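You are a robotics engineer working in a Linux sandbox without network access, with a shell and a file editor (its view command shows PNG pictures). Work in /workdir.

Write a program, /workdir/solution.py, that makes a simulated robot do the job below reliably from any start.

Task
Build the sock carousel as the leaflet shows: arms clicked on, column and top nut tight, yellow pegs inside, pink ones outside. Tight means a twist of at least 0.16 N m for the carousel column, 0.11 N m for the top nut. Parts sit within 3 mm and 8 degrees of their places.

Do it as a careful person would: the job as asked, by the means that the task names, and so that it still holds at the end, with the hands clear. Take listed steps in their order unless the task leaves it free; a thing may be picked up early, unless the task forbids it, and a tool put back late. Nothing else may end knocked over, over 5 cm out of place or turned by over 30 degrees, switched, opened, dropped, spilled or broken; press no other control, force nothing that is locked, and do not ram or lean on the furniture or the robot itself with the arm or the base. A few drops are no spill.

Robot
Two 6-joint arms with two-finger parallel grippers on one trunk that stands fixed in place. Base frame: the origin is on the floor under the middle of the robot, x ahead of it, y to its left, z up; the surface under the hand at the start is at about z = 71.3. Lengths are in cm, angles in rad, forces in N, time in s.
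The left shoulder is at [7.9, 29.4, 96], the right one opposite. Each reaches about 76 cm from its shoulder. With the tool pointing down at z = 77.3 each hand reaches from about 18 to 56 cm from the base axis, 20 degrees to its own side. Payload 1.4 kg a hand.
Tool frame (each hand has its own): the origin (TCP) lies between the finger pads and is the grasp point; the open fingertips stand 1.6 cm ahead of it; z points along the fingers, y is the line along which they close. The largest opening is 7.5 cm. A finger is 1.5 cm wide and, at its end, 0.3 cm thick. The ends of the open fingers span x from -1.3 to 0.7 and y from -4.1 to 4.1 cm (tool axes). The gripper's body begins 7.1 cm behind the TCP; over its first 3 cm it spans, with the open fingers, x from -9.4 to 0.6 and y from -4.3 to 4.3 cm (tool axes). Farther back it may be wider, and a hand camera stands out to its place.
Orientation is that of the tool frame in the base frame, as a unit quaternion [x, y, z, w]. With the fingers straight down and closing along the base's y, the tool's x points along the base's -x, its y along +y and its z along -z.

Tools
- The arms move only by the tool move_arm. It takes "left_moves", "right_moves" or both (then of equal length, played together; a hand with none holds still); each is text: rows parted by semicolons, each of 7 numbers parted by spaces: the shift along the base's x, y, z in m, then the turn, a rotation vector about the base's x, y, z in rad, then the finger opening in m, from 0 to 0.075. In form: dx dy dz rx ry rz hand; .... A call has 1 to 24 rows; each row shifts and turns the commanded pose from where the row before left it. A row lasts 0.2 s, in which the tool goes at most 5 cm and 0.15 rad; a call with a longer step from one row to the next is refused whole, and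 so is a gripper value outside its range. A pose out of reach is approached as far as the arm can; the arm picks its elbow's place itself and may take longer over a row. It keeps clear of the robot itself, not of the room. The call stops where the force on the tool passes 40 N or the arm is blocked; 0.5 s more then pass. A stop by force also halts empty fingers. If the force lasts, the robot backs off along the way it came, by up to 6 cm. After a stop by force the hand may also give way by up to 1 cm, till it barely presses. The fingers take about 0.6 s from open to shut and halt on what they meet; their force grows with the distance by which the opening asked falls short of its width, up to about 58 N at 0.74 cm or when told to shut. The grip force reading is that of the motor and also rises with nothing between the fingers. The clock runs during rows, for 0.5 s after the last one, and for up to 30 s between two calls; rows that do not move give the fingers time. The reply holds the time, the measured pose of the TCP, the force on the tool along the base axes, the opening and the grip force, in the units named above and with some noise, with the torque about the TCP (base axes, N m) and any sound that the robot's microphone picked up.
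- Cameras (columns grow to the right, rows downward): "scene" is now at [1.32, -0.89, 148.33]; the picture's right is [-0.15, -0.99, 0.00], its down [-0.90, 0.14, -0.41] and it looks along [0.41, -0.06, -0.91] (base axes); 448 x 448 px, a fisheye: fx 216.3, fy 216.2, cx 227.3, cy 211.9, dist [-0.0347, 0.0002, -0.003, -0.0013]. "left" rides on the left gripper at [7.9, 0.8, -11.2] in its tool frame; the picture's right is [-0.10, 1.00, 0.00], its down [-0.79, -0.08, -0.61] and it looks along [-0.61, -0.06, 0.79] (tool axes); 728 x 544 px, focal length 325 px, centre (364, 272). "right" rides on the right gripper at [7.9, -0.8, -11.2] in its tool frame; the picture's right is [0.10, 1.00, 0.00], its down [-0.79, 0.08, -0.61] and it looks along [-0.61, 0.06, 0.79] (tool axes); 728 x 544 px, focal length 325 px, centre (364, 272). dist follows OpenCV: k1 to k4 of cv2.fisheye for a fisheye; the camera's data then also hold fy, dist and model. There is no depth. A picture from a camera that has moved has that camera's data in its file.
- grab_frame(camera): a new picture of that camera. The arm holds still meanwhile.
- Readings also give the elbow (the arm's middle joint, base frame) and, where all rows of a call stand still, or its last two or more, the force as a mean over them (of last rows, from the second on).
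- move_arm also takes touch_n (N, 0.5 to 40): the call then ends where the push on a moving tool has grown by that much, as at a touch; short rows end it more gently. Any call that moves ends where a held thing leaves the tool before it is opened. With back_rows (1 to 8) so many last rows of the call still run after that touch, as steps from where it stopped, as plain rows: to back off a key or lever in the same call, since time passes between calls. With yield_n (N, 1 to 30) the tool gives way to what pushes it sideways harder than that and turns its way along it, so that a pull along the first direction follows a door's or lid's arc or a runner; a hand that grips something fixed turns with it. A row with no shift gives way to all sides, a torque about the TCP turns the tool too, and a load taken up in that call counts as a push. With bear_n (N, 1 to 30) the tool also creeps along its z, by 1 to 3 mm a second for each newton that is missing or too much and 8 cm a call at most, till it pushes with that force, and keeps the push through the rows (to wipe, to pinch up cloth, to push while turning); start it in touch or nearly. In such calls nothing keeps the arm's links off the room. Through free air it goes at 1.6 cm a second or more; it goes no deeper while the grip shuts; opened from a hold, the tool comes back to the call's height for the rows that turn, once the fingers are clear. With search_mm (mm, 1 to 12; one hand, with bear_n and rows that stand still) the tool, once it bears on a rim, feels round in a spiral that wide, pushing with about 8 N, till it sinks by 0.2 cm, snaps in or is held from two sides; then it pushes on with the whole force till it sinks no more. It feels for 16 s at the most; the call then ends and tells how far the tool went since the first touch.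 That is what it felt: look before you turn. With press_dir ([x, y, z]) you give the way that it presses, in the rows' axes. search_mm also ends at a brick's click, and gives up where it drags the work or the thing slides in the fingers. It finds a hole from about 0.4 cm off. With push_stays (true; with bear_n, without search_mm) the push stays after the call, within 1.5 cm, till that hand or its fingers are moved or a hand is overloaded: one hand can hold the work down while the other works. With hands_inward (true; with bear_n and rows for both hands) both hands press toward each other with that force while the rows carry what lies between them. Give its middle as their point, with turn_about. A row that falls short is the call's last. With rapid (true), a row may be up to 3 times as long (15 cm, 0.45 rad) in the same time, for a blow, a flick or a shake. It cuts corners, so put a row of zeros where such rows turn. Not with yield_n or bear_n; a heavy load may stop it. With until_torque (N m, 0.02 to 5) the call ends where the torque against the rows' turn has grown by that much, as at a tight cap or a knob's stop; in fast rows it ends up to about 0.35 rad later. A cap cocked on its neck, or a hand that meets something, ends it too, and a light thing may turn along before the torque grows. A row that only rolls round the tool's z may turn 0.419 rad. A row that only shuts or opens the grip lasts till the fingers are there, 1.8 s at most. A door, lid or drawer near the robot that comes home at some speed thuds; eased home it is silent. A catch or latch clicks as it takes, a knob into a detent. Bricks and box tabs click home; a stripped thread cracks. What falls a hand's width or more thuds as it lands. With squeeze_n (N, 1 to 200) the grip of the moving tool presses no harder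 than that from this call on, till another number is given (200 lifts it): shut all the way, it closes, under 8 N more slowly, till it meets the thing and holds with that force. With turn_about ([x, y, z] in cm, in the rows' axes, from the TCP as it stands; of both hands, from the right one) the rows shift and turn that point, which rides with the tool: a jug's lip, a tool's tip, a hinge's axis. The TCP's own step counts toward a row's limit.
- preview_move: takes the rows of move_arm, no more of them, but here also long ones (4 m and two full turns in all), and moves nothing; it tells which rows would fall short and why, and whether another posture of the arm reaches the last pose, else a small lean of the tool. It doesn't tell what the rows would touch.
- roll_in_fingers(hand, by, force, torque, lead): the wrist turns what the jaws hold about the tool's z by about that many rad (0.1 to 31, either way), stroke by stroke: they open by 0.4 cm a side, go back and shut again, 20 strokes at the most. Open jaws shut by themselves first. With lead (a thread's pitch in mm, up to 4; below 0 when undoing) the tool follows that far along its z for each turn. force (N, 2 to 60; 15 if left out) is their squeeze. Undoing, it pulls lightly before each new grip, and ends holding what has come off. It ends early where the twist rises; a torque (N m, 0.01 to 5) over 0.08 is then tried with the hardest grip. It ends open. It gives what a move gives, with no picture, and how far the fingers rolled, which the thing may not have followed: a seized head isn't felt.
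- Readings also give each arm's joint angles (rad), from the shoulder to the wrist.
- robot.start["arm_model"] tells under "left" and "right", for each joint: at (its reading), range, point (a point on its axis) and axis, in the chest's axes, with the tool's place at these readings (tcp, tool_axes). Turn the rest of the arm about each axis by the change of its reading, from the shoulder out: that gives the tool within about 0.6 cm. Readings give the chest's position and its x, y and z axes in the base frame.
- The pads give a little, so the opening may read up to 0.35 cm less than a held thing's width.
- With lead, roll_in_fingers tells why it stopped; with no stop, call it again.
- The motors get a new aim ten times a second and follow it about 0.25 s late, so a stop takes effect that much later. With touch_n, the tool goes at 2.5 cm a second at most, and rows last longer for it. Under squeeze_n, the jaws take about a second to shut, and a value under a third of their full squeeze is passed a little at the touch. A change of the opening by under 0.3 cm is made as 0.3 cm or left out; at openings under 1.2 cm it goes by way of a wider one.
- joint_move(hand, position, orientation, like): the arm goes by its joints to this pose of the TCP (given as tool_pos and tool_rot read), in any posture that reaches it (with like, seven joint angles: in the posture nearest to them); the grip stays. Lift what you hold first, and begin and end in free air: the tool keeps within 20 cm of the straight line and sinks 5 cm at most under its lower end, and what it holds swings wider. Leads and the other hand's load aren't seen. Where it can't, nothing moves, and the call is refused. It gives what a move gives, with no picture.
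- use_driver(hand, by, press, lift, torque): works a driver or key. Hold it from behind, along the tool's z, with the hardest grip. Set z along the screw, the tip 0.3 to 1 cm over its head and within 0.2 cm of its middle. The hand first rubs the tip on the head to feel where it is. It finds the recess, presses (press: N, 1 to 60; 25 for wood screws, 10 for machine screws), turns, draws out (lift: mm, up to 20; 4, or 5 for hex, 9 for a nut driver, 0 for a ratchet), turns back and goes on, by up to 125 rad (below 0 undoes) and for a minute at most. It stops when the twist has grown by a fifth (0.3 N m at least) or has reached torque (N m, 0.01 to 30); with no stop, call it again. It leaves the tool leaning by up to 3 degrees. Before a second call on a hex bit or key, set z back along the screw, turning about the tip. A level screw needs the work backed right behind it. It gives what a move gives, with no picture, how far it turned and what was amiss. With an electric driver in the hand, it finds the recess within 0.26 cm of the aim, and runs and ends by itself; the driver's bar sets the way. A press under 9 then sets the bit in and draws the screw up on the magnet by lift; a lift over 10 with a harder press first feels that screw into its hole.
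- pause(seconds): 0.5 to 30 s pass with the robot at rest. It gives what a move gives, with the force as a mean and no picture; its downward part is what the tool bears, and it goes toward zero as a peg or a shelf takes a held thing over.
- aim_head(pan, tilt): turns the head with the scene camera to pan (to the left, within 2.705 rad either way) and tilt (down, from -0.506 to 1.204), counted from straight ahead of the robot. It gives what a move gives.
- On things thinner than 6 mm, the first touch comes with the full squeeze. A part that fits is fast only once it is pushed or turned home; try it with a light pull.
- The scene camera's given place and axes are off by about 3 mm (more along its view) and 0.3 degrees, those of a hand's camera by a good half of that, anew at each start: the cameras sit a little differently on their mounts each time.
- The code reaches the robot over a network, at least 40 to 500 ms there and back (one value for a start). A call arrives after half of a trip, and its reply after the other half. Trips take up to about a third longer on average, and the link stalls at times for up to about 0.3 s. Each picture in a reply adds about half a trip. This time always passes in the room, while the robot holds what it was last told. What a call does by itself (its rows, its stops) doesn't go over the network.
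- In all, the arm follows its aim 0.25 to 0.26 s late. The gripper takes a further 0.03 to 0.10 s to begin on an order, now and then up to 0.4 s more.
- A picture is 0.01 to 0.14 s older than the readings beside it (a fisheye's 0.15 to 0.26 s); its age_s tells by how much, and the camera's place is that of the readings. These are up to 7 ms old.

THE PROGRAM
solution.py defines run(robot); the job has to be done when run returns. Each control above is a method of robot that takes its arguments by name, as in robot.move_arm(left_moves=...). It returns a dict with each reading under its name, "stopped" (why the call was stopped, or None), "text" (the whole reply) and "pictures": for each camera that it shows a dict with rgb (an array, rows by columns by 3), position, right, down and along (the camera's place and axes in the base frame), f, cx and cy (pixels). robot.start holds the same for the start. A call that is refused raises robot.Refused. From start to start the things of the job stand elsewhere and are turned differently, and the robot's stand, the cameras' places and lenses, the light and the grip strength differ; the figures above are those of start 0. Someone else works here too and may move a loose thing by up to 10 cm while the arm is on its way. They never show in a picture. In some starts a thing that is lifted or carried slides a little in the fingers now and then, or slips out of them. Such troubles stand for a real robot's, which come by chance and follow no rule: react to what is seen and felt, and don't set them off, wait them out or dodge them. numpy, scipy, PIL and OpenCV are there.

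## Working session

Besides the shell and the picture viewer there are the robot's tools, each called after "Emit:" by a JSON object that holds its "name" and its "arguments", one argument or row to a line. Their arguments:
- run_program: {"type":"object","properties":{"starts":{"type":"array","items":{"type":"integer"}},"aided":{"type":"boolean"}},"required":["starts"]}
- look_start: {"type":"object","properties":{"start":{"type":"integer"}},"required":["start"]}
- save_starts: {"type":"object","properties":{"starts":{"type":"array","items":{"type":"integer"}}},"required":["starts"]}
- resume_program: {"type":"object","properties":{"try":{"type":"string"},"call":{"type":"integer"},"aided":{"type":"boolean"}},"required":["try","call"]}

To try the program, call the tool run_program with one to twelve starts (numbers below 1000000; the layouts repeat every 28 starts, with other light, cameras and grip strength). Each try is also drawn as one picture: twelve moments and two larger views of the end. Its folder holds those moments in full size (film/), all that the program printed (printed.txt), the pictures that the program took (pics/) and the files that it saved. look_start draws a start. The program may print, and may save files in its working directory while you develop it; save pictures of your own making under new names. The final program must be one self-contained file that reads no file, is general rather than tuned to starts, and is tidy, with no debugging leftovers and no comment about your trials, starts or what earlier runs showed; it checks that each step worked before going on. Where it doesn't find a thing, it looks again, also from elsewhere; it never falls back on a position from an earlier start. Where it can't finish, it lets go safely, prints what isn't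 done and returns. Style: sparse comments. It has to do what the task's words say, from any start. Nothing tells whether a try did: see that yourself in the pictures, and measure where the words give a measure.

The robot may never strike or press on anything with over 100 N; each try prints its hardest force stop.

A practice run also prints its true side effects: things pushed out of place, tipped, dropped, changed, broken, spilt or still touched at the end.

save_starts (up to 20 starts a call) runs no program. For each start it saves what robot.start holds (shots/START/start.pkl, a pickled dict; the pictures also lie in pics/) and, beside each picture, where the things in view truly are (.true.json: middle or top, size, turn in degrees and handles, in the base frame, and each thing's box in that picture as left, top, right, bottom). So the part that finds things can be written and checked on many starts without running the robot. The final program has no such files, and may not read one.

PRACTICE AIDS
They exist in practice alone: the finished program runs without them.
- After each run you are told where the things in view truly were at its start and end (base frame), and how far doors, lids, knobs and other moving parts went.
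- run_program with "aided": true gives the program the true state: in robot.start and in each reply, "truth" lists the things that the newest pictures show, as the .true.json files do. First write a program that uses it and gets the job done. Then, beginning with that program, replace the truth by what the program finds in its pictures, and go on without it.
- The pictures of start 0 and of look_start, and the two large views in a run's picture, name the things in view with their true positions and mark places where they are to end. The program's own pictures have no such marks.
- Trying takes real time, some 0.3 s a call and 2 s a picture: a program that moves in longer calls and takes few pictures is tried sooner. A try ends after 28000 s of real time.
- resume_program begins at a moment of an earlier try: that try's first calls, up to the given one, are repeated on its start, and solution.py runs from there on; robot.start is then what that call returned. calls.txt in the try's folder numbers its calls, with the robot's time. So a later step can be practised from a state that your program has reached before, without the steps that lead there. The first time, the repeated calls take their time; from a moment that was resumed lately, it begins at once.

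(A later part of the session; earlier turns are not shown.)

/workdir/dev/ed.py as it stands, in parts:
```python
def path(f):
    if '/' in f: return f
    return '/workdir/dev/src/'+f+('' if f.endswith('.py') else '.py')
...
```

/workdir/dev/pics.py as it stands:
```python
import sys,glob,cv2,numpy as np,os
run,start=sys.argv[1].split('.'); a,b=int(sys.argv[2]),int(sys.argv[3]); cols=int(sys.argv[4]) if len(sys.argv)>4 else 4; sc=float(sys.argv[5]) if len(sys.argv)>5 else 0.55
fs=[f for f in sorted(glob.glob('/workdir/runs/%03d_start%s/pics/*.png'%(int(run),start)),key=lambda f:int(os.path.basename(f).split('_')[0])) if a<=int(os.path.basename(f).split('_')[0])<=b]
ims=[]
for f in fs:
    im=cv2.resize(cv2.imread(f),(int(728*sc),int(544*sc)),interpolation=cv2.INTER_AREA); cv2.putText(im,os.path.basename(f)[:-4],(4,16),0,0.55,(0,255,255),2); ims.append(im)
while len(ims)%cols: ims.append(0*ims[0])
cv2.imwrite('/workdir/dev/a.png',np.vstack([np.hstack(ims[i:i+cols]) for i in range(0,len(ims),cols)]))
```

```bash
cd /workdir && sed -n 560,740p dev/src/h_build.py
```

```text
                if after < 0.05 * (push - 6) or push > (16 if sure or after < PEG_NECK - 1.5 else 8):
                    break
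                push += 3
        hand.relax()
        return after

    def mount(self, move):
        hand, kind, index = move.hand, move.part.kind, move.index
        self.travel(hand, hand.joints_for(shifted(move.target, FITTINGS[kind].hover * Z) @ inverse(hand.load.seat)))
        hand.heard = ''
        hand.failures.append(hand.joints_for(move.target @ move.grip.frames[0]))
        self.insert(hand, index)
        hand.failures.pop()
        trace('seated', hand.force, near(hand.robot, kind.name.split()[-1], move.target[:3, 3], 3))
        self.let_go(hand, 4.5 * Z)
        self.carousel.add(kind, index)
        self.check(hand, PI / 4 if kind is HUB else 0.4)

    def check(self, hand=None, turn=0.4):
        """Makes sure that the unchecked parts sit home, looking again from elsewhere where a picture leaves doubt."""
        carousel = self.carousel
        heights = {entry: [] for entry in carousel.unchecked}
        for left in reversed(range(6 + len(heights) // 2)):
            hand = hand or self.face_carousel(carousel.unchecked)
            picture = hand.look()
            foot = carousel.locate(picture, turn)
            debug(hand, picture)
            hand = None
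            for kind, index in list(carousel.unchecked):
                limit = 0.2 + (FITTINGS[kind].rest + 0.3) * (kind in THREADS and kind not in self.tight)
                height, seen = carousel.inspect(picture, foot, kind, index), heights[kind, index]
                seen += [height] * (not np.isnan(height))
                if height < limit:
                    carousel.unchecked.remove((kind, index))
                elif len(seen) > 1 and min(seen[-2:]) == np.inf:
                    carousel.unchecked.remove((kind, index))
                    carousel.remove(kind, index)
                    self.tight.discard(kind)
                    raise Trouble('the %s has not stayed in its place' % kind.name)
                elif len(seen) > (left > 2) and max(seen[-2:]) < np.inf:
                    self.push_home(kind, index, seen[-1])
                    seen.clear()
                    break
            if not carousel.unchecked:
                break
        trace('unseen', len(carousel.unchecked))
        self.unseen, carousel.unchecked = [kind.name for kind, _ in carousel.unchecked], []

    def face_carousel(self, entries):
        """Takes a hand to where its camera sees these parts from the side."""
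        spots = np.array([point(self.carousel.slot(kind, index), kind.shape.middle + Z) for kind, index in entries])
        marks, options = np.vstack([spots, carry(self.carousel.frame, np.outer([FOOT_TOP, HUB_SEAT], Z))]), []
        for hand in self.hands:
            joints, shows = self.viewpoints(hand, marks, np.ones(len(marks)), 400)
            sights = spots.mean(0) - hand.camera(joints, 0.0, hand.errors)[:, :3, 3]
            scores = shows.sum(1) - 0.1 * length(sights) - 2 * np.abs(unit(sights)[:, 2] + 0.65)
            options += [(score, hand, stop) for score, stop in zip(scores, joints)]
        _, hand, joints = max(options, key=lambda option: option[0] + 0.7 * self.random.random())
        self.travel(hand, joints)
        return hand

    def push_home(self, kind, index, height):
        """Deals with a part that stands proud."""
        if kind in THREADS:
            self.tight.discard(kind)
        elif kind in PEGS.values():
            self.reseat(kind, index, height)
        else:
            self.poke(kind, index, height)

    def reseat(self, kind, index, height):
        """Takes a peg by its head, which sets it straight, and presses it home."""
        carousel, grips = self.carousel, PEG_GRIPS[PEG_GRIPS.widths < 1.5].leaning(0, 40)
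        for may_spin in (True, True, False):
            carousel.filled.remove((kind, index))
            move = min(self.endings(kind, [index], grips, may_spin), key=lambda end: end.cost, default=None)
            carousel.filled.append((kind, index))
            if not move:
                raise Trouble('no hand can press the %s home' % kind.name)
            if not move.spin:
                break
            self.turn_hub(move.spin)
        hand, grip, opening = move.hand, move.grip.frames[0], move.grip.widths[0] + 1.7
        self.travel(hand, hand.joints_for(shifted(move.target, (height + 2.5) * Z) @ grip), opening)
        tool = kind.like(self.aim_at(hand, kind, index, 0.2), move.target) @ grip
        hand.settle(shifted(tool, (height + 1.7) * Z), 0.2, 3)
        hand.settle(shifted(tool, height * Z), 0.15, 2)
        hand.stay(1, 0, squeeze_n=200)
        self.press(hand, shifted(hand.here, -(height + 0.25) * Z))
        hand.stay(2, opening)
        hand.lift(4.5)

    def poke(self, kind, index, height):
        """Presses the hub or an arm with the shut fingertips."""
        top = pose((1.0, 0, HUB_TOP) if kind is HUB else (PIN_HOLE + 1.2, 0, ARM_TOP))
        spots = shifted(self.carousel.slot(kind, index) @ top, (height + 1.2) * Z) @ about(Z, yaws(24, 2 * PI))
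        heights, options = self.heights(), []
        for hand in self.hands:
            costs, frames = self.access(hand, spots, TOUCHES, heights, False)
            options += zip(costs + 4 * TOUCHES.costs, [hand] * len(costs), frames @ TOUCHES.frames)
        cost, hand, tool = min(options, key=lambda option: option[0])
        if not np.isfinite(cost):
            raise Trouble('no hand can press the %s home' % kind.name)
        self.travel(hand, hand.joints_for(shifted(tool, 3 * Z)), 0.0)
        tool = shifted(tool, (self.aim_at(hand, kind, index, 0.2) @ top - spots[0])[:3, 3])
        hand.settle(shifted(tool, (height + 0.8) * Z), 0.15, 3)
        hand.heard = ''
        (self.click if kind is ARM else self.press)(hand, tool)
        hand.lift(4)

    def screw(self, kind):
        """Turns the part down stroke by stroke, and tightens it once it stops."""
        carousel, thread, opening = self.carousel, THREADS[kind], GRIPS[kind].widths[0] + 2.7
        hand = min(self.hands, key=lambda other: length(other.shoulder[:3, 3] - carousel.frame[:3, 3]))
        knob = FITTINGS[kind].slots[0] @ pose(thread.knob * Z)
        facing = heading(carousel.frame[:3, 3] - hand.shoulder[:3, 3])

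        def come_over():
            above = tool_pose(point(carousel.frame @ knob, 5 * Z), facing, 0, -SWEEP)
            self.travel(hand, hand.joints_for(above), opening)
            picture = hand.look()
            tool = tool_pose((carousel.locate(picture, PI / 4) @ knob)[:3, 3], facing)
            debug(hand, picture)
            hand.settle(shifted(tool, 2.5 * Z) @ about(Z, -SWEEP), 0.2, 2)
            return tool
        tool = come_over()
        for _ in range(thread.strokes + 10):
            if self.stroke(hand, shifted(tool, (0.15 + 0.1 * self.doubt + carousel.proud) * Z), opening, kind):
                carousel.update(max(0, carousel.proud - FITTINGS[kind].rest / thread.strokes))
                continue
            hand.lift(4)
            tool = come_over()
            if self.tighten(hand, tool, opening, thread.twist):
                self.tight.add(kind)
                carousel.update()
                self.draw_out(hand, opening)
                hand.lift(5)
                carousel.locate(hand.look(), PI / 4)
                return
        raise Trouble('the %s does not get tight' % kind.name)

    def way_out(self):
        """A free way for a carousel that stands so near the trunk that its outer pegs would touch that."""
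        ways = (ELBOW_ROOM - self.carousel.frame[0, 3]) * (X + np.outer([0, -0.25, 0.25, -0.5, 0.5], Y))
        rim = carry(self.carousel.frame, ring(6.6, 0.2, 90))
        swept = rim + np.linspace(0.2, 1, 9)[:, None, None, None] * ways[:, None]
        heights = Heights(self.ground, [(part.kind.shape, part.frame) for part in self.map.parts])
        free = (heights.clearance(swept) >= 0.3).all(0) & self.room.holds(self.carousel.frame[:3, 3] + ways, 6)
        return ways[free.argmax()] if free.any() and ways[0, 0] > 0.5 else None

    def draw_out(self, hand, opening):
        """Lifts the carousel a little by the part just tightened and sets it down at the end of its way out."""
        way = self.way_out()
        trace('way out', way)
        if way is None:
            return
        hand.stay(1, 0, squeeze_n=200)
        start = hand.here
        for weight in (7, 10, 13):
            hand.slide(shifted(start, Z), 0.3, push=weight, way=Z)
            trace('raised', weight, gap(hand.here, start), hand.force, tr(hand.robot, 'column', 'foot'))
            if (hand.here - start)[2, 3] > 0.7:
                hand.slide(shifted(start, way + Z), 0.5, push=weight, way=Z)
                break
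        trace('drawn', gap(hand.here, start), hand.force, tr(hand.robot, 'column', 'foot'))
        way = (hand.here - start)[:3, 3] * (X + Y)
        for share in (1, 0.5, 0):
            hand.slide(shifted(start, way), 0.2, push=share * weight, way=Z)
            trace('lowered', gap(hand.here, start), hand.force, hand.heard, tr(hand.robot, 'column', 'foot'))
        hand.relax()
        self.carousel.frame = shifted(self.carousel.frame, way)
        hand.stay(2, opening)
        trace('left', gap(hand.here, start), hand.force, tr(hand.robot, 'column', 'foot'))

    def stroke(self, hand, tool, opening, kind):
        """Half a turn with a light grip; tells whether the part ran freely. At full stretch the pads swivel on it."""
        def turning(rolls):
            swivels = pose(0.8 * Z) @ about(Y, -0.015 * np.arange(12)) @ pose(-0.8 * Z)
            joints = hand.joints_for(tool @ about(Z, rolls)[:, None] @ swivels)
            return joints[np.arange(len(rolls)), np.minimum(hand.leeway(joints * [1, 1, 1, 1, 1, 0]), 0.1).argmax(1)]
        hand.slide(tool @ about(Z, -SWEEP))
```

```bash
cd /workdir && sed -n 1,150p dev/src/d_arm.py; grep -n "class Heights" -A75 dev/src/e_space.py
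```

```text
# ---------------------------------------------------------------- the arms' geometry

UPPER_ARM, FOREARM, WRIST, SHOULDER_OFFSET, ELBOW_BEND = 26.4, 25.22, 7.44, 2.0, 0.2403
FLANGE = pose([4.4, 0, 16.6])
LINKS = pose([(0, 0, 0), (SHOULDER_OFFSET, 0, 0), (0, 0, UPPER_ARM), (0, 0, FOREARM), (0, 0, WRIST), (0, 0, 0)])
AXES = np.array([Z, Y, Y, Y, X, Z])
BENDS = np.array([0, 0, -ELBOW_BEND, ELBOW_BEND, 0, 0])
# mass in kg, the link that bears it and its place on that link
MASSES = [(1.3, 1, (0, 0, 13)), (0.9, 2, (0, 0, 13)), (0.4, 3, (0, 0, 4)), (0.4, 4, (0, 0, 3.5)), (0.7, 5, (1.8, 0, 9))]
# what the readings may be off by: joint zeros, shoulder's pose, camera's mount, flex per N m, play
ERROR_SPREAD = np.r_[[0.035] * 6, 0.8, 0.8, 0.8, 0.015, 0.015, 0.001, [0.17] * 3, [0.003] * 3,
                     1e-5, 0.002, 0.003, 0.008, 0.015, 1e-5, [0.001] * 6]
USUAL_ERRORS = np.r_[np.zeros(18), 0, 0.0007, 0, 0.008, 0.008, 0, -0.0028, -0.001, -0.0002, -0.0006, -0.0011, -0.0012]


def chain(joints):
    """The poses of the six links and of the tool, seen from the shoulder."""
    frames = [np.eye(4)]
    for k in range(6):
        frames.append(frames[-1] @ LINKS[k] @ about(AXES[k], joints[..., k] + BENDS[k]))
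    return frames[1:] + [frames[-1] @ FLANGE]


def solve_chain(tool):
    """The joints that put the tool there; nan where it is out of reach."""
    wrist = point(tool, -FLANGE[:3, 3])
    swing = heading(wrist)
    local = spin(np.multiply.outer(-swing, Z)) @ tool[..., :3, :3]
    pitch = np.arctan2(local[..., 0, 2], local[..., 2, 2]) % (2 * PI)
    out = length(wrist[..., :2]) - SHOULDER_OFFSET - WRIST * np.sin(pitch)
    up = wrist[..., 2] - WRIST * np.cos(pitch)
    cosine = (out ** 2 + up ** 2 - UPPER_ARM ** 2 - FOREARM ** 2) / (2 * UPPER_ARM * FOREARM)
    elbow = np.arccos(np.where(np.abs(cosine) < 1, cosine, np.nan))
    lift = np.arctan2(out, up) - np.arctan2(FOREARM * np.sin(elbow), UPPER_ARM + FOREARM * np.cos(elbow))
    return np.stack([swing, lift, elbow + ELBOW_BEND, pitch - lift - elbow - ELBOW_BEND,
                     np.arcsin(-local[..., 1, 2].clip(-1, 1)), np.arctan2(local[..., 1, 0], local[..., 1, 1])], -1)


def weight_torques(joints):
    links, torques = chain(joints), np.zeros_like(joints)
    for mass, bearer, place in MASSES:
        centre = point(links[bearer], place)
        for k in range(bearer + 1):
            moment = np.cross(centre - links[k][..., :3, 3], -0.0981 * mass * Z)
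            torques[..., k] += (moment * (links[k][..., :3, :3] @ AXES[k])).sum(-1)
    return torques


def read_pose(reply, name):
    return pose(reply[name + '_tool_pos'], Rotation.from_quat(reply[name + '_tool_rot']).as_rotvec())


class Linkage:
    """One arm: where its readings put the tool, and where the tool truly is by the errors learnt so far."""

    def __init__(self, name, start):
        model = start['arm_model'][name]
        self.name, self.side = name, model['axis'][0][2]
        self.shoulder = pose(np.round(start['chest position'], 1) + [*model['point'][0][:2], 0])
        self.low, self.high = np.sort([self.from_reading(ends) for ends in np.array(model['range']).T], 0)
        self.low[2] = 0.42
        self.mount = inverse(read_pose(start, name)) @ camera_pose(start['pictures'][name])
        self.errors = USUAL_ERRORS.copy()

    def from_reading(self, reading):
        return (np.delete(reading, 2) - [0, 0, 0, 0, PI / 2, 0]) * [self.side, 1, 1, 1, self.side, self.side]

    def to_reading(self, joints):
        return np.insert(joints * [self.side, 1, 1, 1, self.side, self.side] + [0, 0, 0, 0, PI / 2, 0], 2, 0)

    def read_tool(self, joints):
        return self.shoulder @ chain(joints)[-1]

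    def base(self, errors):
        return self.shoulder @ pose(errors[..., 6:9], errors[..., 9:12])

    def links(self, joints, gears=0.0, errors=None):
        """gears tells for each joint, from -1 to 1, at which end of its play the motor stands."""
        errors = self.errors if errors is None else errors
        base = self.base(errors)
        return [base @ frame for frame in chain(joints + self.bias(joints, errors) + errors[..., 24:] * gears)]

    @staticmethod
    def bias(joints, errors):
        return errors[..., :6] + errors[..., 18:24] * weight_torques(joints)

    def tool(self, joints):
        return self.links(joints)[-1]

    def lens(self, errors=None):
        errors = self.errors if errors is None else errors
        return self.mount @ pose(errors[..., 12:15], errors[..., 15:18])

    def camera(self, joints, gears, errors):
        return self.links(joints, gears, errors)[-1] @ self.lens(errors)

    def joints_for(self, tool):
        true = solve_chain(inverse(self.base(self.errors)) @ tool)
        return true - self.bias(np.nan_to_num(true) - self.errors[:6], self.errors)

    def leeway(self, joints):
        """How far the nearest joint is from its limit."""
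        return np.nan_to_num(np.minimum(joints - self.low, self.high - joints).min(-1), nan=-1)

    def reaches(self, tools):
        return self.leeway(self.joints_for(tools)) > 0


# ---------------------------------------------------------------- the map

@dataclass(eq=False)
class Part:
    """votes: the evidence that a lying column points the way its frame has it."""
    kind: Kind
    frame: np.ndarray
    merit: float = 0.0
    seen_at: int = 0
    looks: int = 0
    rest: np.ndarray = None
    votes: float = 1.0
    perched: bool = False

    @property
    def middle(self):
        return point(self.frame, self.kind.shape.middle)

    @property
    def upright(self):
        return self.frame[2, 2] > 0.97

    def overlaps(self, other):
        stacked = BLOCK in (self.kind, other.kind) or self.perched or other.perched
        if stacked and self.kind.colour != other.kind.colour:
            return False
        outlines = [cv2.convexHull(np.float32(carry(p.frame, p.kind.shape.corners)[:, :2])) for p in (self, other)]
        return cv2.intersectConvexConvex(*outlines)[0] > 0.3 * min(map(cv2.contourArea, outlines))


@dataclass
class View:
    """What one picture told: (part, its pose seen from the camera, the information on that) for each part."""
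    arm: Linkage
    joints: np.ndarray
    gears: np.ndarray
    camera: np.ndarray
    notes: list = field(default_factory=list)


def measurement(picture, sighting, part):
    axes, result = both(picture.camera[:3, :3]), sighting.fit
58:class Heights:
59-    """The height of whatever stands on each spot, widened by each of MARGINS."""
60-    STEP, CORNER, SIZE = 0.2, np.array([-20.0, -95.0]), (600, 900)
61-
62-    def __init__(self, ground, bodies=()):
63-        self.top = ground.copy()
64-        for shape, frame in bodies:
65-            for solid in shape.solids:
66-                points = carry(frame, solid)
67-                cells = (points[:, :2] - self.CORNER) / self.STEP
68-                low = np.floor(cells.min(0)).astype(int).clip(0, np.array(self.SIZE) - 1)
69-                patch = self.top[low[0]:int(cells[:, 0].max()) + 2, low[1]:int(cells[:, 1].max()) + 2]
70-                mask = np.zeros(patch.shape, np.uint8)
71-                if mask.size:
72-                    cv2.fillConvexPoly(mask, cv2.convexHull(np.int32((cells - low)[:, ::-1] * 16)), 1, cv2.LINE_8, 4)
73-                    patch[mask > 0] = np.maximum(patch[mask > 0], points[:, 2].max())
74-        self.layers = np.array([cv2.dilate(self.top, cv2.getStructuringElement(
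75-            cv2.MORPH_ELLIPSE, (2 * int(margin / self.STEP + 0.1) + 1,) * 2)) for margin in MARGINS])
76-
77-    @classmethod
78-    def ground(cls, room, arms):
79-        spots = np.dstack(np.meshgrid(*map(np.arange, cls.SIZE), indexing='ij')) * cls.STEP + cls.CORNER
80-        table, sheet = ((spots - frame[:2, 3]) @ frame[:2, :2] for frame in (room.table, room.leaflet))
81-        top = np.where((table[..., 0] < room.low[0] - 8) | (table[..., 1] > room.high[1] + 2), TABLE + 5, TABLE)
82-        leaning = (sheet[..., 0] > -0.4) & (sheet[..., 1] > -LEAFLET_HALF - 0.5)
83-        slope = TABLE + np.minimum(0.7 + LEAFLET_TOP / LEAFLET_DEPTH * sheet[..., 0], 30)
84-        top[leaning] = np.maximum(top, slope)[leaning]
85-        top[(table[..., 0] > room.high[0] - 0.5) | (table[..., 1] < room.low[1] + 0.5)] = 250
86-        top[(np.abs(spots) < TRUNK[:2]).all(-1)] = TRUNK[2]
87-        for arm in arms:
88-            top[length(spots - arm.shoulder[:2, 3]) < 8.5] = 101.5
89-        top[length(spots) < 8.5] = 250
90-        return np.float32(top)
91-
92-    def free(self, points):
93-        """For each of MARGINS, which of the points keep clear by it."""
94-        cells = np.round((points[..., :2] - self.CORNER) / self.STEP).astype(int).clip(0, np.array(self.SIZE) - 1)
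95-        index = cells[..., 0] * self.SIZE[1] + cells[..., 1]
96-        for margin, layer in zip(MARGINS, self.layers):
97-            top = layer.ravel()[index]
98-            yield margin, points[..., 2] > top + np.where(top > TABLE, margin, min(margin, 0.1))
99-
100-    def clearance(self, points):
101-        """The largest of MARGINS by which a set of points keeps clear, or 0; over the last two axes."""
102-        return np.max([margin * free.all(-1) for margin, free in self.free(points)], 0)
103-
104-    def crowding(self, points):
105-        return sum((~free).sum(-1) / margin for margin, free in self.free(points))
106-
107-    def arm_clearance(self, arm, joints, points):
108-        """Like clearance, for a whole arm. The robot also refuses poses that meet its trunk by its own reckoning."""
109-        links, allowed = arm.links(np.nan_to_num(joints)), arm.leeway(joints) > 0
110-        if (links[-1][..., 0, 3] < 34).any():
111-            guarded = carry(arm.read_tool(np.nan_to_num(joints)), GUARDED_POINTS)
112-            allowed &= (np.abs(guarded) > TRUNK + [1, 1, 0.5]).any(-1).all(-1)
113-        return self.clearance(arm_points(links, points)) * allowed
114-
115-
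116-# ---------------------------------------------------------------- ways to hold a part
117-
118-@dataclass
119-class Grips:
120-    """Tool poses in a part's frame, with the width held and the lean away from straight above."""
121-    frames: np.ndarray
122-    widths: np.ndarray
123-    leans: np.ndarray
124-    costs: np.ndarray
125-
126-    def __getitem__(self, index):
127-        return Grips(self.frames[index], self.widths[index], self.leans[index], self.costs[index])
128-
129-    def __add__(self, other):
130-        return Grips(*map(np.concatenate, zip(vars(self).values(), vars(other).values())))
131-
132-    def leaning(self, least, most):
133-        return self[np.abs(np.degrees(self.leans) - (least + most) / 2) < (most - least) / 2 + 0.5]
```

```bash
cd /workdir && sed -n 1,57p dev/src/e_space.py; grep -n "TRUNK\b" dev/src/[a-c]*.py | head; cat > solution.py <<'E'
def show(tag, r):
    print(tag, r['time_s'], r['left_tool_pos'], r['left_wrist_force'], r['left_joint angles'], r['left_elbow'], r['stopped'], [l for l in r['text'].split('\n') if 'reach' in l or 'heard' in l or 'force' in l and 'wrist' not in l and 'grip' not in l])
def run(robot):
    r = robot.start
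    show('start', r)
    robot.grab_frame(camera='left'); robot.grab_frame(camera='scene')
    for k in range(6):
        try:
            r = robot.joint_move(hand='left', position=list(r['left_tool_pos']), orientation=list(r['left_tool_rot']), like=list(r['left_joint angles']))
            show('anchor', r)
        except robot.Refused as e:
            print('refused', e)
        r = robot.move_arm(left_moves='0 0 -0.005 0 0.02 0 0; 0 0 -0.005 0 0.01 0 0; 0 0 -0.005 0 0 0 0')
        show('press', r)
    robot.grab_frame(camera='left'); robot.grab_frame(camera='scene')
E
```

```text
# ---------------------------------------------------------------- free space

def skin(solid, sides, spacing):
    """Points over the side faces of a lofted solid."""
    levels, points = solid.reshape(-1, sides, 3), []
    for low, high in zip(levels, levels[1:]):
        for outline in np.linspace(low, high, int(np.ceil(abs(high[0, 2] - low[0, 2]) / spacing)) + 1):
            for a, b in zip(outline, np.roll(outline, -1, 0)):
                points.append(np.linspace(a, b, int(np.ceil(length(b - a) / spacing)), endpoint=False))
    points = np.vstack(points)
    return points[np.unique(np.round(points / (0.4 * spacing)), axis=0, return_index=True)[1]]


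def cloud(shape, spacing):
    return np.vstack([skin(solid, (solid[:, 2] == solid[0, 2]).sum(), spacing) for solid in shape.solids])


def box_points(low, high, spacing):
    ticks = [np.linspace(a, b, int(np.ceil((b - a) / spacing)) + 1) for a, b in zip(low, high)]
    points = np.stack(np.meshgrid(*ticks), -1).reshape(-1, 3)
    return points[((points == low) | (points == high)).any(1)]


FINGER_POINTS = {side: np.vstack([skin(solid, 4, spacing)
                                  for solid, spacing in zip(finger.solids, (0.6, 0.8, 1.1, 1.6))])
                 for side, finger in FINGERS.items()}
BODY_POINTS = np.vstack([box_points((-10.3, -5, -8.6), (0.6, 5, -5.9), 1.7),
                         carry(pose([8.6, 0, -12], -0.66 * Y),
                               box_points((-1.25, -2.1, -1.25), (1.25, 2.1, 1.25), 1.4)),
                         np.linspace((-1, 0, -13), (7, 0, -12), 6),
                         *[ring(3.2, z, 8) - 4.4 * X for z in (-11, -14, -17)]])
MOTOR_POINTS = box_points((-10.5, -3.2, -4.5), (3.2, 3.2, 2.3), 3.5)
GUARDED_POINTS = np.vstack([(9.6, 0, -11.5), *(np.linspace((0.2, 3.9 * side, 1.3), (x, 6 * side, -6.3), 4)
                                               for side in (-1, 1) for x in (0.3, -8.9))])
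SIGHT_LINES = np.linspace([(7.9, 0, -17), (7.9, 0, -13.6)], (1.5, 0, -2), 14).reshape(-1, 3)
BALL = 4 * np.array([X, -X, Y, -Y, -Z])
WIDE = 7.5
TRUNK = np.array([16.2, 43.5, 86.5])
CHEST = Shape().solid(oblong(15.6, 42, 0), oblong(15.6, 42, 85.3))
MARGINS = (0.1, 0.3, 0.6, 1.0, 2.0)


def hand_points(opening, *more):
    return np.vstack([points + side * opening / 2 * Y for side, points in FINGER_POINTS.items()] + [BODY_POINTS, *more])


def pad_points(opening):
    return np.vstack([points[points[:, 1] == 0][::2] + side * opening / 2 * Y
                      for side, points in FINGER_POINTS.items()])


def arm_points(links, points):
    limbs = [carry(links[3], BALL)] + [point(links[2], share * FOREARM * Z)[..., None, :] + BALL
                                       for share in (0.4, 0.7)]
    return np.concatenate([carry(links[-1], points), carry(links[4], MOTOR_POINTS)] + limbs, -2)
```

Emit:
{"name": "resume_program", "arguments": {
  "try": "085_start128",
  "call": 916
}}

```text
start 128: the program ran to its end; ended at 1481 s after 16 calls; force stops 0; side effects: cr pink2 is still touched; picture: runs/088_start128/film.png
truly, at the start (base frame, cm): weighted carousel foot middle [34.1, 19.3, 75.8], turned -40.0 degrees; carousel hub middle [66.0, -17.7, 75.1], turned 162.0 degrees; carousel arm middle [29.0, -6.2, 74.5], turned 125.0 degrees; carousel arm middle [43.3, -3.0, 74.5], turned 165.0 degrees; carousel arm middle [60.2, 0.8, 74.5], turned 26.0 degrees; carousel arm middle [44.0, 5.2, 74.5], turned -51.0 degrees; yellow sock peg middle [59.9, -13.6, 76.6], turned 132.0 degrees; yellow sock peg middle [39.7, -8.8, 76.6], turned -60.0 degrees; yellow sock peg middle [49.9, 10.7, 76.6], turned -27.0 degrees; yellow sock peg middle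 [53.5, 13.4, 76.6], turned -44.0 degrees; pink sock peg middle [35.6, -3.6, 76.6], turned 68.0 degrees; pink sock peg middle [35.0, 3.2, 76.6], turned 143.0 degrees; pink sock peg middle [66.0, -1.0, 76.6], turned 70.0 degrees; pink sock peg middle [44.2, 14.8, 76.6], turned -118.0 degrees; carousel column middle [23.0, 6.6, 75.6], turned 139.0 degrees; top nut middle [73.9, -7.9, 75.0], turned -27.0 degrees
truly, at the end (base frame, cm): 
start 1470.8 [28.72, 26.19, 84.53] [1.5, 2.8, 0.6] [-0.033, -0.461, 0.0, 2.873, 0.045, 1.227, -0.258] [-3.7, 29.68, 119.61] None ["left hand out of reach, approached as far as the arm can: row 2 (row 2: the arm would meet the robot's body; short by 0.4 cm and 0.017 rad)"]
anchor 1472.4 [28.75, 26.22, 84.55] [0.0, 0.2, 0.6] [-0.035, -0.463, 0.0, 2.873, 0.045, 1.227, -0.258] [-3.81, 29.69, 119.61] None []
press 1473.5 [28.45, 26.14, 84.09] [-1.7, 1.5, -0.2] [-0.031, -0.438, 0.0, 2.871, 0.047, 1.227, -0.258] [-3.19, 29.71, 119.91] None ["left hand out of reach, approached as far as the arm can: row 2 (row 2: the arm would meet the robot's body; short by 0.5 cm and 0.017 rad)"]
anchor 1474.5 [28.45, 26.16, 84.09] [-0.4, -0.6, -0.6] [-0.033, -0.438, 0.0, 2.871, 0.047, 1.225, -0.258] [-3.19, 29.71, 119.91] None []
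press 1475.6 [28.35, 26.16, 83.91] [-1.8, 0.5, 0.9] [-0.033, -0.429, 0.0, 2.871, 0.047, 1.225, -0.258] [-3.0, 29.69, 119.98] None ["left hand out of reach, approached as far as the arm can: row 2 (row 2: the arm would meet the robot's body; short by 0.5 cm and 0.017 rad)"]
refused it found no way there; nothing moved
press 1476.7 [28.35, 26.16, 83.91] [-1.9, 0.2, 0.6] [-0.033, -0.429, 0.0, 2.871, 0.047, 1.225, -0.258] [-3.0, 29.69, 119.98] None ["left hand out of reach, approached as far as the arm can: row 1 (row 1: the arm would meet the robot's body; short by 0.5 cm and 0.017 rad)"]
refused it found no way there; nothing moved
press 1477.9 [28.35, 26.16, 83.91] [-1.3, 0.8, 0.1] [-0.033, -0.429, 0.0, 2.871, 0.047, 1.225, -0.258] [-3.0, 29.69, 119.98] None ["left hand out of reach, approached as far as the arm can: row 1 (row 1: the arm would meet the robot's body; short by 0.5 cm and 0.017 rad)"]
refused it found no way there; nothing moved
press 1479.0 [28.35, 26.16, 83.91] [-1.4, 0.6, 0.6] [-0.033, -0.429, 0.0, 2.871, 0.047, 1.225, -0.258] [-3.0, 29.69, 119.98] None ["left hand out of reach, approached as far as the arm can: row 1 (row 1: the arm would meet the robot's body; short by 0.5 cm and 0.017 rad)"]
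refused it found no way there; nothing moved
press 1480.2 [28.35, 26.16, 83.91] [-1.5, 0.5, 0.6] [-0.033, -0.429, 0.0, 2.871, 0.047, 1.225, -0.258] [-3.0, 29.69, 119.98] None ["left hand out of reach, approached as far as the arm can: row 1 (row 1: the arm would meet the robot's body; short by 0.5 cm and 0.017 rad)"]
```

```bash
cd /workdir && awk '{d=$2-p; p=$2} ($1>=138 && $1<=146)||($1>=494 && $1<=503)||($1>=537 && $1<=545)||($1>=908 && $1<=935) {printf "%d:%s:%.1f ",$1,substr($4,1,1),d}' runs/085_start128/calls.txt; echo; awk '{d=$2-p; p=$2} $4=="joint_move" {printf "%d:%.1f ",$1,d}' runs/085_start128/calls.txt; echo; sed -n 90,150p dev/src/g_job.py; python3 - <<'E'
import glob,os,json
fs=sorted(glob.glob('/workdir/runs/085_start128/pics/*.png'),key=lambda f:int(os.path.basename(f).split('_')[0]))
g=[int(l.split()[0]) for l in open('/workdir/runs/085_start128/calls.txt') if 'grab' in l]
print([(c,os.path.basename(f)[:-4]) for c,f in zip(g,fs[3:]) if 440<c<580 or c>895])
E
```

```text
138:m:1.1 139:m:3.5 140:m:1.0 141:m:2.9 142:m:1.9 143:m:1.1 144:m:1.5 145:j:1.0 146:m:2.4 494:m:1.2 495:m:3.6 496:m:0.9 497:m:2.7 498:m:4.0 499:m:1.1 500:m:1.5 501:j:1.0 502:m:4.2 503:g:0.3 537:m:3.6 538:m:1.0 539:m:2.9 540:m:1.3 541:m:1.1 542:m:1.5 543:j:1.0 544:m:1.2 545:g:0.3 908:m:1.5 909:g:0.2 910:m:1.8 911:g:0.2 912:m:2.0 913:m:1.4 914:m:1.3 915:m:1.3 916:m:1.2 917:j:0.9 918:m:1.6 919:m:1.2 920:j:0.9 921:m:1.4 922:j:1.0 923:m:1.1 924:j:1.0 925:m:1.2 926:j:0.9 927:m:1.2 928:m:1.3 929:m:1.1 930:m:1.3 931:g:0.2 932:m:3.5 933:g:0.2 934:m:2.8 935:g:0.2 
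1:0.8 3:0.9 26:1.0 45:1.0 65:0.9 110:0.9 145:1.0 191:0.9 224:1.0 341:0.9 457:0.9 501:1.0 543:1.0 697:1.0 732:1.0 917:0.9 920:0.9 922:1.0 924:1.0 926:0.9 
        costs[heights.arm_clearance(hand, joints, points) < 0.6] = np.inf
        way, step = np.unravel_index(costs.argmin(), costs.shape)
        if np.isfinite(costs[way, step]):
            hand.follow(joints[way, :step + 1])

    def park(self, hands):
        for hand in hands:
            if np.abs(hand.aim - self.parking(hand)).max() > 0.15:
                self.go(hand, self.parking(hand))
            hand.anchored = False

    def travel(self, hand, goal, opening=None):
        self.park([other for other in self.hands if other is not hand])
        self.go(hand, goal, opening)

    def go(self, hand, goal, opening=None):
        if not hand.anchored:
            hand.anchor()
        hand.leads, heights, points = hand.usual_leads, self.heights(), hand.points()
        if opening is not None:
            points = hand_points(min(opening, WIDE))
            swept = np.vstack([hand_points(width) for width in np.linspace(hand.width, min(opening, WIDE), 6)])
            for _ in range(3):
                if heights.clearance(carry(hand.here, swept)) < 0.6:
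                    hand.lift(2.5)
        if not heights.arm_clearance(hand, hand.joints[None], points)[0]:
            self.draw_clear(hand, points, heights)
        if hand.leeway(goal) < -0.02:
            raise Trouble('the %s arm does not reach so far' % hand.name)
        routes = (self.route(hand, goal, points, heights, margin) for margin in (2.0, 1.0, 0.6))
        stops = next(filter(None, routes), None)
        if not stops:
            raise NoWay('no free way for the %s arm' % hand.name)
        if not hand.swing(*stops, opening=opening):
            raise Trouble('the %s arm was stopped: %s' % (hand.name, hand.reply['stopped']))

    def take_in(self, picture, slack):
        scene = picture.covered(self.carousel.pieces() if self.carousel else [], 0.2)
        blocks = detect(scene, self.room, slack, [BLOCK])
        known = [block for block in blocks if block.score > 0.7] or self.map.sure(BLOCK) * (slack < 1)
        behind = scene.covered([(BLOCK.shape, block.frame) for block in known], 0)
        kinds = [kind for kind in KINDS[:-1] if self.loose(kind)]
        strays = [kind for kind in kinds if slack < 1
                  and sum(part.merit > 0.75 and not part.perched for part in self.map.of(kind)) < self.loose(kind)]
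        self.map.absorb(scene, detect(behind, self.room, slack, kinds, strays, self.tumbled) + blocks, slack)
        self.map.adjust()
        self.map.prune(self.loose)
        return scene

    def scan(self, hand):
        known = sum(view.arm is hand and len(view.notes) > 1 for view in self.map.views)
        return self.take_in(hand.look(), 1.0 if known < 2 else 0.6 if known < 5 else 0.25)

    def look_from(self, hand, joints):
        try:
            self.travel(hand, joints)
        except NoWay:
            return
        self.scan(hand)

    def viewpoints(self, hand, spots, weights, size):
[(444, '489_right'), (446, '491_right'), (448, '493_right'), (454, '499_right'), (459, '504_left'), (503, '551_left'), (545, '595_left'), (571, '621_left'), (573, '624_left'), (577, '628_left'), (897, '949_left'), (901, '953_left'), (904, '956_left'), (909, '962_left'), (911, '964_left'), (931, '984_left'), (933, '986_left'), (935, '988_left'), (938, '991_left'), (954, '1007_left'), (956, '1009_left'), (958, '1012_left'), (960, '1014_left'), (962, '1016_left'), (967, '1021_left'), (970, '1024_left'), (983, '1037_left')]
```

```bash
cd /workdir && cat > solution.py <<'E'
def run(robot):
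    print(robot.start['text'][:1500])
    robot.grab_frame(camera='left'); robot.grab_frame(camera='scene')
E
python3 dev/pics.py 85.128 499 621 3 0.7
```

```text
(no output)
```

View /workdir/dev/a.png

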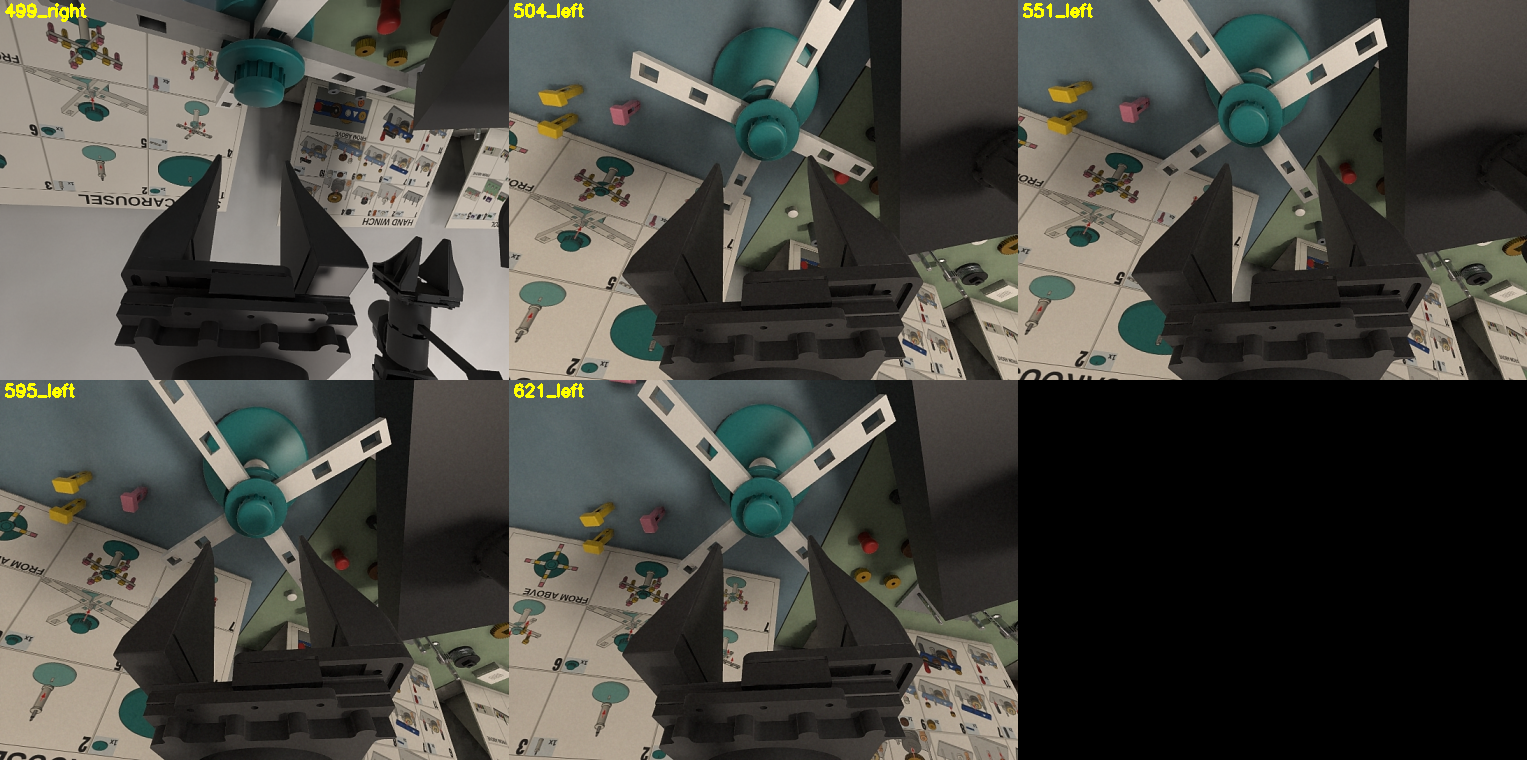

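Emit:
{"name": "resume_program", "arguments": {
  "try": "085_start128",
  "call": 498
}}

```text
start 128: the program ran to its end; ended at 860 s after 2 calls; force stops 0; side effects: cr top is still touched; picture: runs/089_start128/film.png
truly, at the start (base frame, cm): weighted carousel foot middle [34.1, 19.3, 75.8], turned -40.0 degrees; carousel hub middle [66.0, -17.7, 75.1], turned 162.0 degrees; carousel arm middle [29.0, -6.2, 74.5], turned 125.0 degrees; carousel arm middle [43.3, -3.0, 74.5], turned 165.0 degrees; carousel arm middle [60.2, 0.8, 74.5], turned 26.0 degrees; carousel arm middle [44.0, 5.2, 74.5], turned -51.0 degrees; yellow sock peg middle [59.9, -13.6, 76.6], turned 132.0 degrees; yellow sock peg middle [39.7, -8.8, 76.6], turned -60.0 degrees; yellow sock peg middle [49.9, 10.7, 76.6], turned -27.0 degrees; yellow sock peg middle [53.5, 13.4, 76.6], turned -44.0 degrees; pink sock peg middle [35.6, -3.6, 76.6], turned 68.0 degrees; pink sock peg middle [35.0, 3.2, 76.6], turned 143.0 degrees; pink sock peg middle [66.0, -1.0, 76.6], turned 70.0 degrees; pink sock peg middle [44.2, 14.8, 76.6], turned -118.0 degrees; carousel column middle [23.0, 6.6, 75.6], turned 139.0 degrees; top nut middle [73.9, -7.9, 75.0], turned -27.0 degrees
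truly, at the end (base frame, cm): weighted carousel foot middle [27.5, 18.9, 75.8], turned -42.0 degrees; carousel hub middle [27.5, 18.9, 85.8], turned -44.0 degrees; carousel arm middle [31.8, 14.8, 86.4], turned -44.0 degrees; carousel arm middle [23.2, 14.7, 86.4], turned -137.0 degrees; carousel arm middle [31.6, 23.1, 86.5], turned 45.0 degrees; carousel arm middle [23.2, 23.0, 86.4], turned 136.0 degrees; yellow sock peg middle [39.7, -8.8, 76.6], turned -60.0 degrees; pink sock peg middle [35.6, -3.6, 76.6], turned 68.0 degrees; pink sock peg middle [35.0, 3.2, 76.6], turned 143.0 degrees; pink sock peg middle [44.2, 14.8, 76.6], turned -118.0 degrees; top nut middle [27.5, 18.9, 88.1], turned 150.0 degrees; crank grip middle [20.5, 33.9, 75.7], turned 135.0 degrees; crank arm middle [12.8, 31.7, 75.4], turned -45.0 degrees; thumb nut middle [22.8, 40.8, 74.7], turned 135.0 degrees; brake disc middle [14.1, 39.6, 74.5], turned -45.0 degrees; spacer sleeve middle [27.2, 45.6, 76.3], turned -45.0 degrees
time_s: 859.4
left_tool_pos: [27.53, 18.94, 89.54]
left_tool_rot: [0.903, 0.43, -0.015, -0.009]
left_wrist_force: [2.3, -0.2, 1.2]
left_torque: [-0.08, -0.2, 0.04]
left_gripper_width: 2.88
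left_grip_force: 17.4
left_joint angles: [0.646, -0.049, 0.0, 2.213, 1.007, 1.553, -1.607]
left_elbow: [6.6, 29.58, 122.41]
right_tool_pos: [12.59, -47.02, 102.15]
right_tool_rot: [0.564, 0.826, 0.001, 0.002]
right_wrist_force: [0.3, -1.8, -0.2]
right_torque: [-0.03, -0.02, -0.04]
right_gripper_width: 4.05
right_grip_force: 0.0
right_joint angles: [-1.203, -0.162, 0.0, 1.808, 1.494, 1.567, -0.003]
right_elbow: [5.21, -27.89, 122.11]
left joints allow a turn about the tool's z of: [0.349, -4.014]
chest position: [-0.0, -0.01, 96.0]
chest axes: [[1.0, 0.0, 0.0], [0.0, 1.0, 0.0], [0.0, 0.0, 1.0]]
head pan, tilt: [-0.15, 0.951]
```

```bash
cd /workdir && cat > solution.py <<'E'
def run(robot):
    print({k: v for k, v in robot.start.items() if k not in ('pictures', 'text', 'arm_model') and not k.startswith('right')})
E
grep -h "stroke" runs/084_start1*/trace.txt | awk '{$1="";print}' | grep -v "stroke True" | cut -c1-220 | head -40
```

```text
 stroke False -0.95 [-0.24 -0.26 -0.24] [1.8 1.4 1. ] 3.02 [0.23 0.09 0.01] stopped in row 4 (left hand): the torque grew by the amount asked; the [([27.2, 25.8, 82.2], -115.0, 0, 76.2)]
 stroke False -0.05 [-0.03 -0.05 -0.24] [0.9 0.4 2.9] 2.90 [ 0.01 0.09 -0.02] stopped in row 8 (left hand): the torque grew by the amount asked; the [([27.2, 25.7, 88.0], 47.0, 0, 87.0)]
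 stroke False -0.92 [-0.41 -0.29 -0.24] [ 1. 1.5 -0.1] 3.00 [-0.11 0. -0.17] stopped in row 4 (left hand): the torque grew by the amount asked; the [([23.6, 21.3, 82.2], -85.0, 0, 76.2)]
 stroke False -0.15 [-0.11 0.03 -0.22] [0.2 0.5 3.1] 2.85 [ 0.22 0.01 -0.11] stopped in row 7 (left hand): the torque grew by the amount asked; the [([28.6, 21.5, 88.0], 34.0, 0, 87.0)]
 stroke False -0.95 [-0.35 -0.18 -0.31] [2.1 0.4 1.3] 3.02 [ 0.14 0.08 -0.08] stopped in row 4 (left hand): the torque grew by the amount asked; the [([29.6, 15.0, 82.2], 87.0, 0, 76.2)]
 stroke False -0.12 [-0.27 0.06 -0.21] [1. 1.3 2.3] 2.90 [-0.29 0.27 -0.25] stopped in row 8 (left hand): the torque grew by the amount asked; the [([29.6, 15.0, 88.0], 37.0, 0, 87.0)]
 stroke False -0.98 [-0.21 -0.18 -0.24] [3.1 0.4 1. ] 3.01 [ 0.03 -0.19 -0.19] stopped in row 4 (left hand): the torque grew by the amount asked; the [([34.2, 18.5, 82.2], 140.0, 0, 76.2)]
 stroke False -0.07 [ 0. -0.05 -0.21] [0.8 0.9 3.1] 2.90 [-0.1 -0.45 -0.15] stopped in row 8 (left hand): the torque grew by the amount asked; the [([34.2, 18.4, 88.0], -74.0, 0, 87.0)]
 stroke False -1.00 [-0.22 -0.31 -0.3 ] [1.5 2.1 1.3] 3.04 [ 0.1 0.01 -0. ] stopped in row 4 (left hand): the torque grew by the amount asked; the [([32.7, 24.5, 82.2], 60.0, 0, 76.2)]
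 stroke False -0.12 [-0.12 -0.02 -0.22] [1.2 0.4 0.8] 2.90 [ 0.02 0.01 -0.07] stopped in row 7 (left hand): the torque grew by the amount asked; the [([32.7, 24.5, 88.0], 136.0, 0, 87.0)]
 stroke False -1.06 [-0.21 -0.16 -0.21] [ 3.9 -0.7 3.2] 3.02 [-0.06 -0.09 -0.11] stopped in row 4 (left hand): the torque grew by the amount asked; the [([37.8, 6.1, 82.2], -124.0, 0, 76.2)]
 stroke False -0.12 [-0.11 0.05 -0.22] [0.6 0.1 0.9] 2.89 [ 0.01 -0.13 -0.13] stopped in row 8 (left hand): the torque grew by the amount asked; the [([37.8, 6.1, 88.0], -93.0, 0, 87.0)]
 stroke False -0.95 [-0.31 -0.17 -0.21] [1.2 1.4 0.6] 3.04 [-0.27 0. -0.03] stopped in row 4 (left hand): the torque grew by the amount asked; the [([28.6, 16.6, 82.2], 107.0, 0, 76.2)]
 stroke False -0.10 [-0.12 -0.03 -0.2 ] [0.5 0.9 2.3] 2.89 [-0.23 0.14 0.11] stopped in row 8 (left hand): the torque grew by the amount asked; the [([28.6, 16.6, 88.0], 175.0, 0, 87.0)]
 stroke False -0.91 [-0.09 -0.12 -0.32] [3. 4.8 2.2] 3.01 [-0.05 -0.01 -0.32] stopped in row 4 (right hand): the torque grew by the amount asked; th [([37.8, -7.3, 82.2], -137.0, 0, 76.2)]
 stroke False 0.06 [-0.18 0.02 -0.23] [-2.7 -1.7 0.1] 2.88 [-0.01 -0.04 -0.16] stopped in row 9 (right hand): the torque grew by the amount asked; th [([37.7, -7.3, 88.0], 133.0, 0, 87.0)]
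 stroke False -0.95 [-0.31 -0.12 -0.23] [2.4 0.4 1.6] 3.00 [-0.08 0.04 -0.15] stopped in row 4 (left hand): the torque grew by the amount asked; the [([28.9, 16.9, 82.2], 105.0, 0, 76.2)]
 stroke False -0.10 [-0.15 0.09 -0.22] [ 1.3 -0.6 2.9] 2.89 [ 0.05 0.03 -0.29] stopped in row 8 (left hand): the torque grew by the amount asked; the [([28.9, 16.9, 88.0], 147.0, 0, 87.0)]
 stroke False -1.02 [-0.03 -0.41 -0.21] [2.3 2. 2.2] 3.02 [-0.04 0.09 -0.03] stopped in row 4 (right hand): the torque grew by the amount asked; th [([36.6, -19.8, 82.2], -159.0, 0, 76.2)]
 stroke False -0.14 [-0.14 -0.03 -0.22] [-0.2 1.3 0. ] 2.89 [-0.08 -0.02 -0.07] stopped in row 8 (right hand): the torque grew by the amount asked; th [([36.6, -19.8, 88.0], 150.0, 0, 87.0)]
 stroke False -1.02 [-0.19 -0.15 -0.24] [2.4 0.4 1.5] 3.01 [ 0.17 0.06 -0.16] stopped in row 4 (left hand): the torque grew by the amount asked; the [([25.9, 21.5, 82.2], -70.0, 0, 76.2)]
 stroke False -0.11 [-0.07 0.02 -0.25] [-0.3 0. -0.4] 2.91 [-0.05 -0.08 -0.19] stopped in row 8 (left hand): the torque grew by the amount asked; the [([26.8, 22.0, 88.0], -104.0, 0, 87.0)]
 stroke False -1.29 [-0.11 0.09 -0.06] [ 3.5 -1. 2.9] 3.00 [ 0.04 -0.04 -0.12] stopped in row 4 (left hand): the torque grew by the amount asked; the [([36.8, 9.8, 82.4], 7.0, 0, 76.4)]
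 stroke False 1.67 [-0.19 -0.11 -0.07] [ 0.3 1.3 -0.1] 2.97 [ 0.32 -0.07 -0.33] stopped in row 14 (left hand): the torque grew by the amount asked; th [([36.9, 9.8, 82.2], 103.0, 0, 76.2)]
 stroke False -0.04 [-0.07 0.12 -0.26] [-0.2 0.5 0.8] 2.90 [ 0.14 -0. -0.18] stopped in row 8 (left hand): the torque grew by the amount asked; the [([36.8, 9.8, 88.0], 92.0, 0, 87.0)]
```

Emit:
{"name": "resume_program", "arguments": {
  "try": "085_start128",
  "call": 498
}}

```text
start 128: the program ran to its end; ended at 860 s after 0 calls; force stops 0; side effects: cr top is still touched; picture: runs/090_start128/film.png
truly, at the start (base frame, cm): weighted carousel foot middle [34.1, 19.3, 75.8], turned -40.0 degrees; carousel hub middle [66.0, -17.7, 75.1], turned 162.0 degrees; carousel arm middle [29.0, -6.2, 74.5], turned 125.0 degrees; carousel arm middle [43.3, -3.0, 74.5], turned 165.0 degrees; carousel arm middle [60.2, 0.8, 74.5], turned 26.0 degrees; carousel arm middle [44.0, 5.2, 74.5], turned -51.0 degrees; yellow sock peg middle [59.9, -13.6, 76.6], turned 132.0 degrees; yellow sock peg middle [39.7, -8.8, 76.6], turned -60.0 degrees; yellow sock peg middle [49.9, 10.7, 76.6], turned -27.0 degrees; yellow sock peg middle [53.5, 13.4, 76.6], turned -44.0 degrees; pink sock peg middle [35.6, -3.6, 76.6], turned 68.0 degrees; pink sock peg middle [35.0, 3.2, 76.6], turned 143.0 degrees; pink sock peg middle [66.0, -1.0, 76.6], turned 70.0 degrees; pink sock peg middle [44.2, 14.8, 76.6], turned -118.0 degrees; carousel column middle [23.0, 6.6, 75.6], turned 139.0 degrees; top nut middle [73.9, -7.9, 75.0], turned -27.0 degrees
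truly, at the end (base frame, cm): weighted carousel foot middle [27.5, 18.9, 75.8], turned -42.0 degrees; carousel hub middle [27.5, 18.9, 85.8], turned -44.0 degrees; carousel arm middle [31.8, 14.8, 86.4], turned -44.0 degrees; carousel arm middle [23.2, 14.7, 86.4], turned -137.0 degrees; carousel arm middle [31.6, 23.1, 86.5], turned 45.0 degrees; carousel arm middle [23.2, 23.0, 86.4], turned 136.0 degrees; yellow sock peg middle [49.9, 10.7, 76.6], turned -27.0 degrees; yellow sock peg middle [53.5, 13.4, 76.6], turned -44.0 degrees; pink sock peg middle [44.2, 14.8, 76.6], turned -118.0 degrees; carousel column middle [27.5, 18.9, 82.1], turned -105.0 degrees; top nut middle [27.5, 18.9, 88.1], turned 151.0 degrees; crank grip middle [20.5, 33.9, 75.7], turned 135.0 degrees; crank arm middle [12.8, 31.7, 75.4], turned -45.0 degrees; axle cap middle [29.7, 40.3, 74.7], turned 135.0 degrees; thumb nut middle [22.8, 40.8, 74.7], turned 135.0 degrees; brake disc middle [14.1, 39.6, 74.5], turned -45.0 degrees
{'stopped': None, 'time_s': 859.4, 'left_tool_pos': [27.53, 18.94, 89.54], 'left_tool_rot': [0.903, 0.43, -0.015, -0.009], 'left_wrist_force': [2.3, -0.2, 1.2], 'left_torque': [-0.08, -0.2, 0.04], 'left_gripper_width': 2.88, 'left_grip_force': 17.4, 'left_joint angles': [0.646, -0.049, 0.0, 2.213, 1.007, 1.553, -1.607], 'left_elbow': [6.6, 29.58, 122.41], "left joints allow a turn about the tool's z of": [0.349, -4.014], 'chest position': [-0.0, -0.01, 96.0], 'chest axes': [[1.0, 0.0, 0.0], [0.0, 1.0, 0.0], [0.0, 0.0, 1.0]], 'head pan, tilt': [-0.15, 0.951]}
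```

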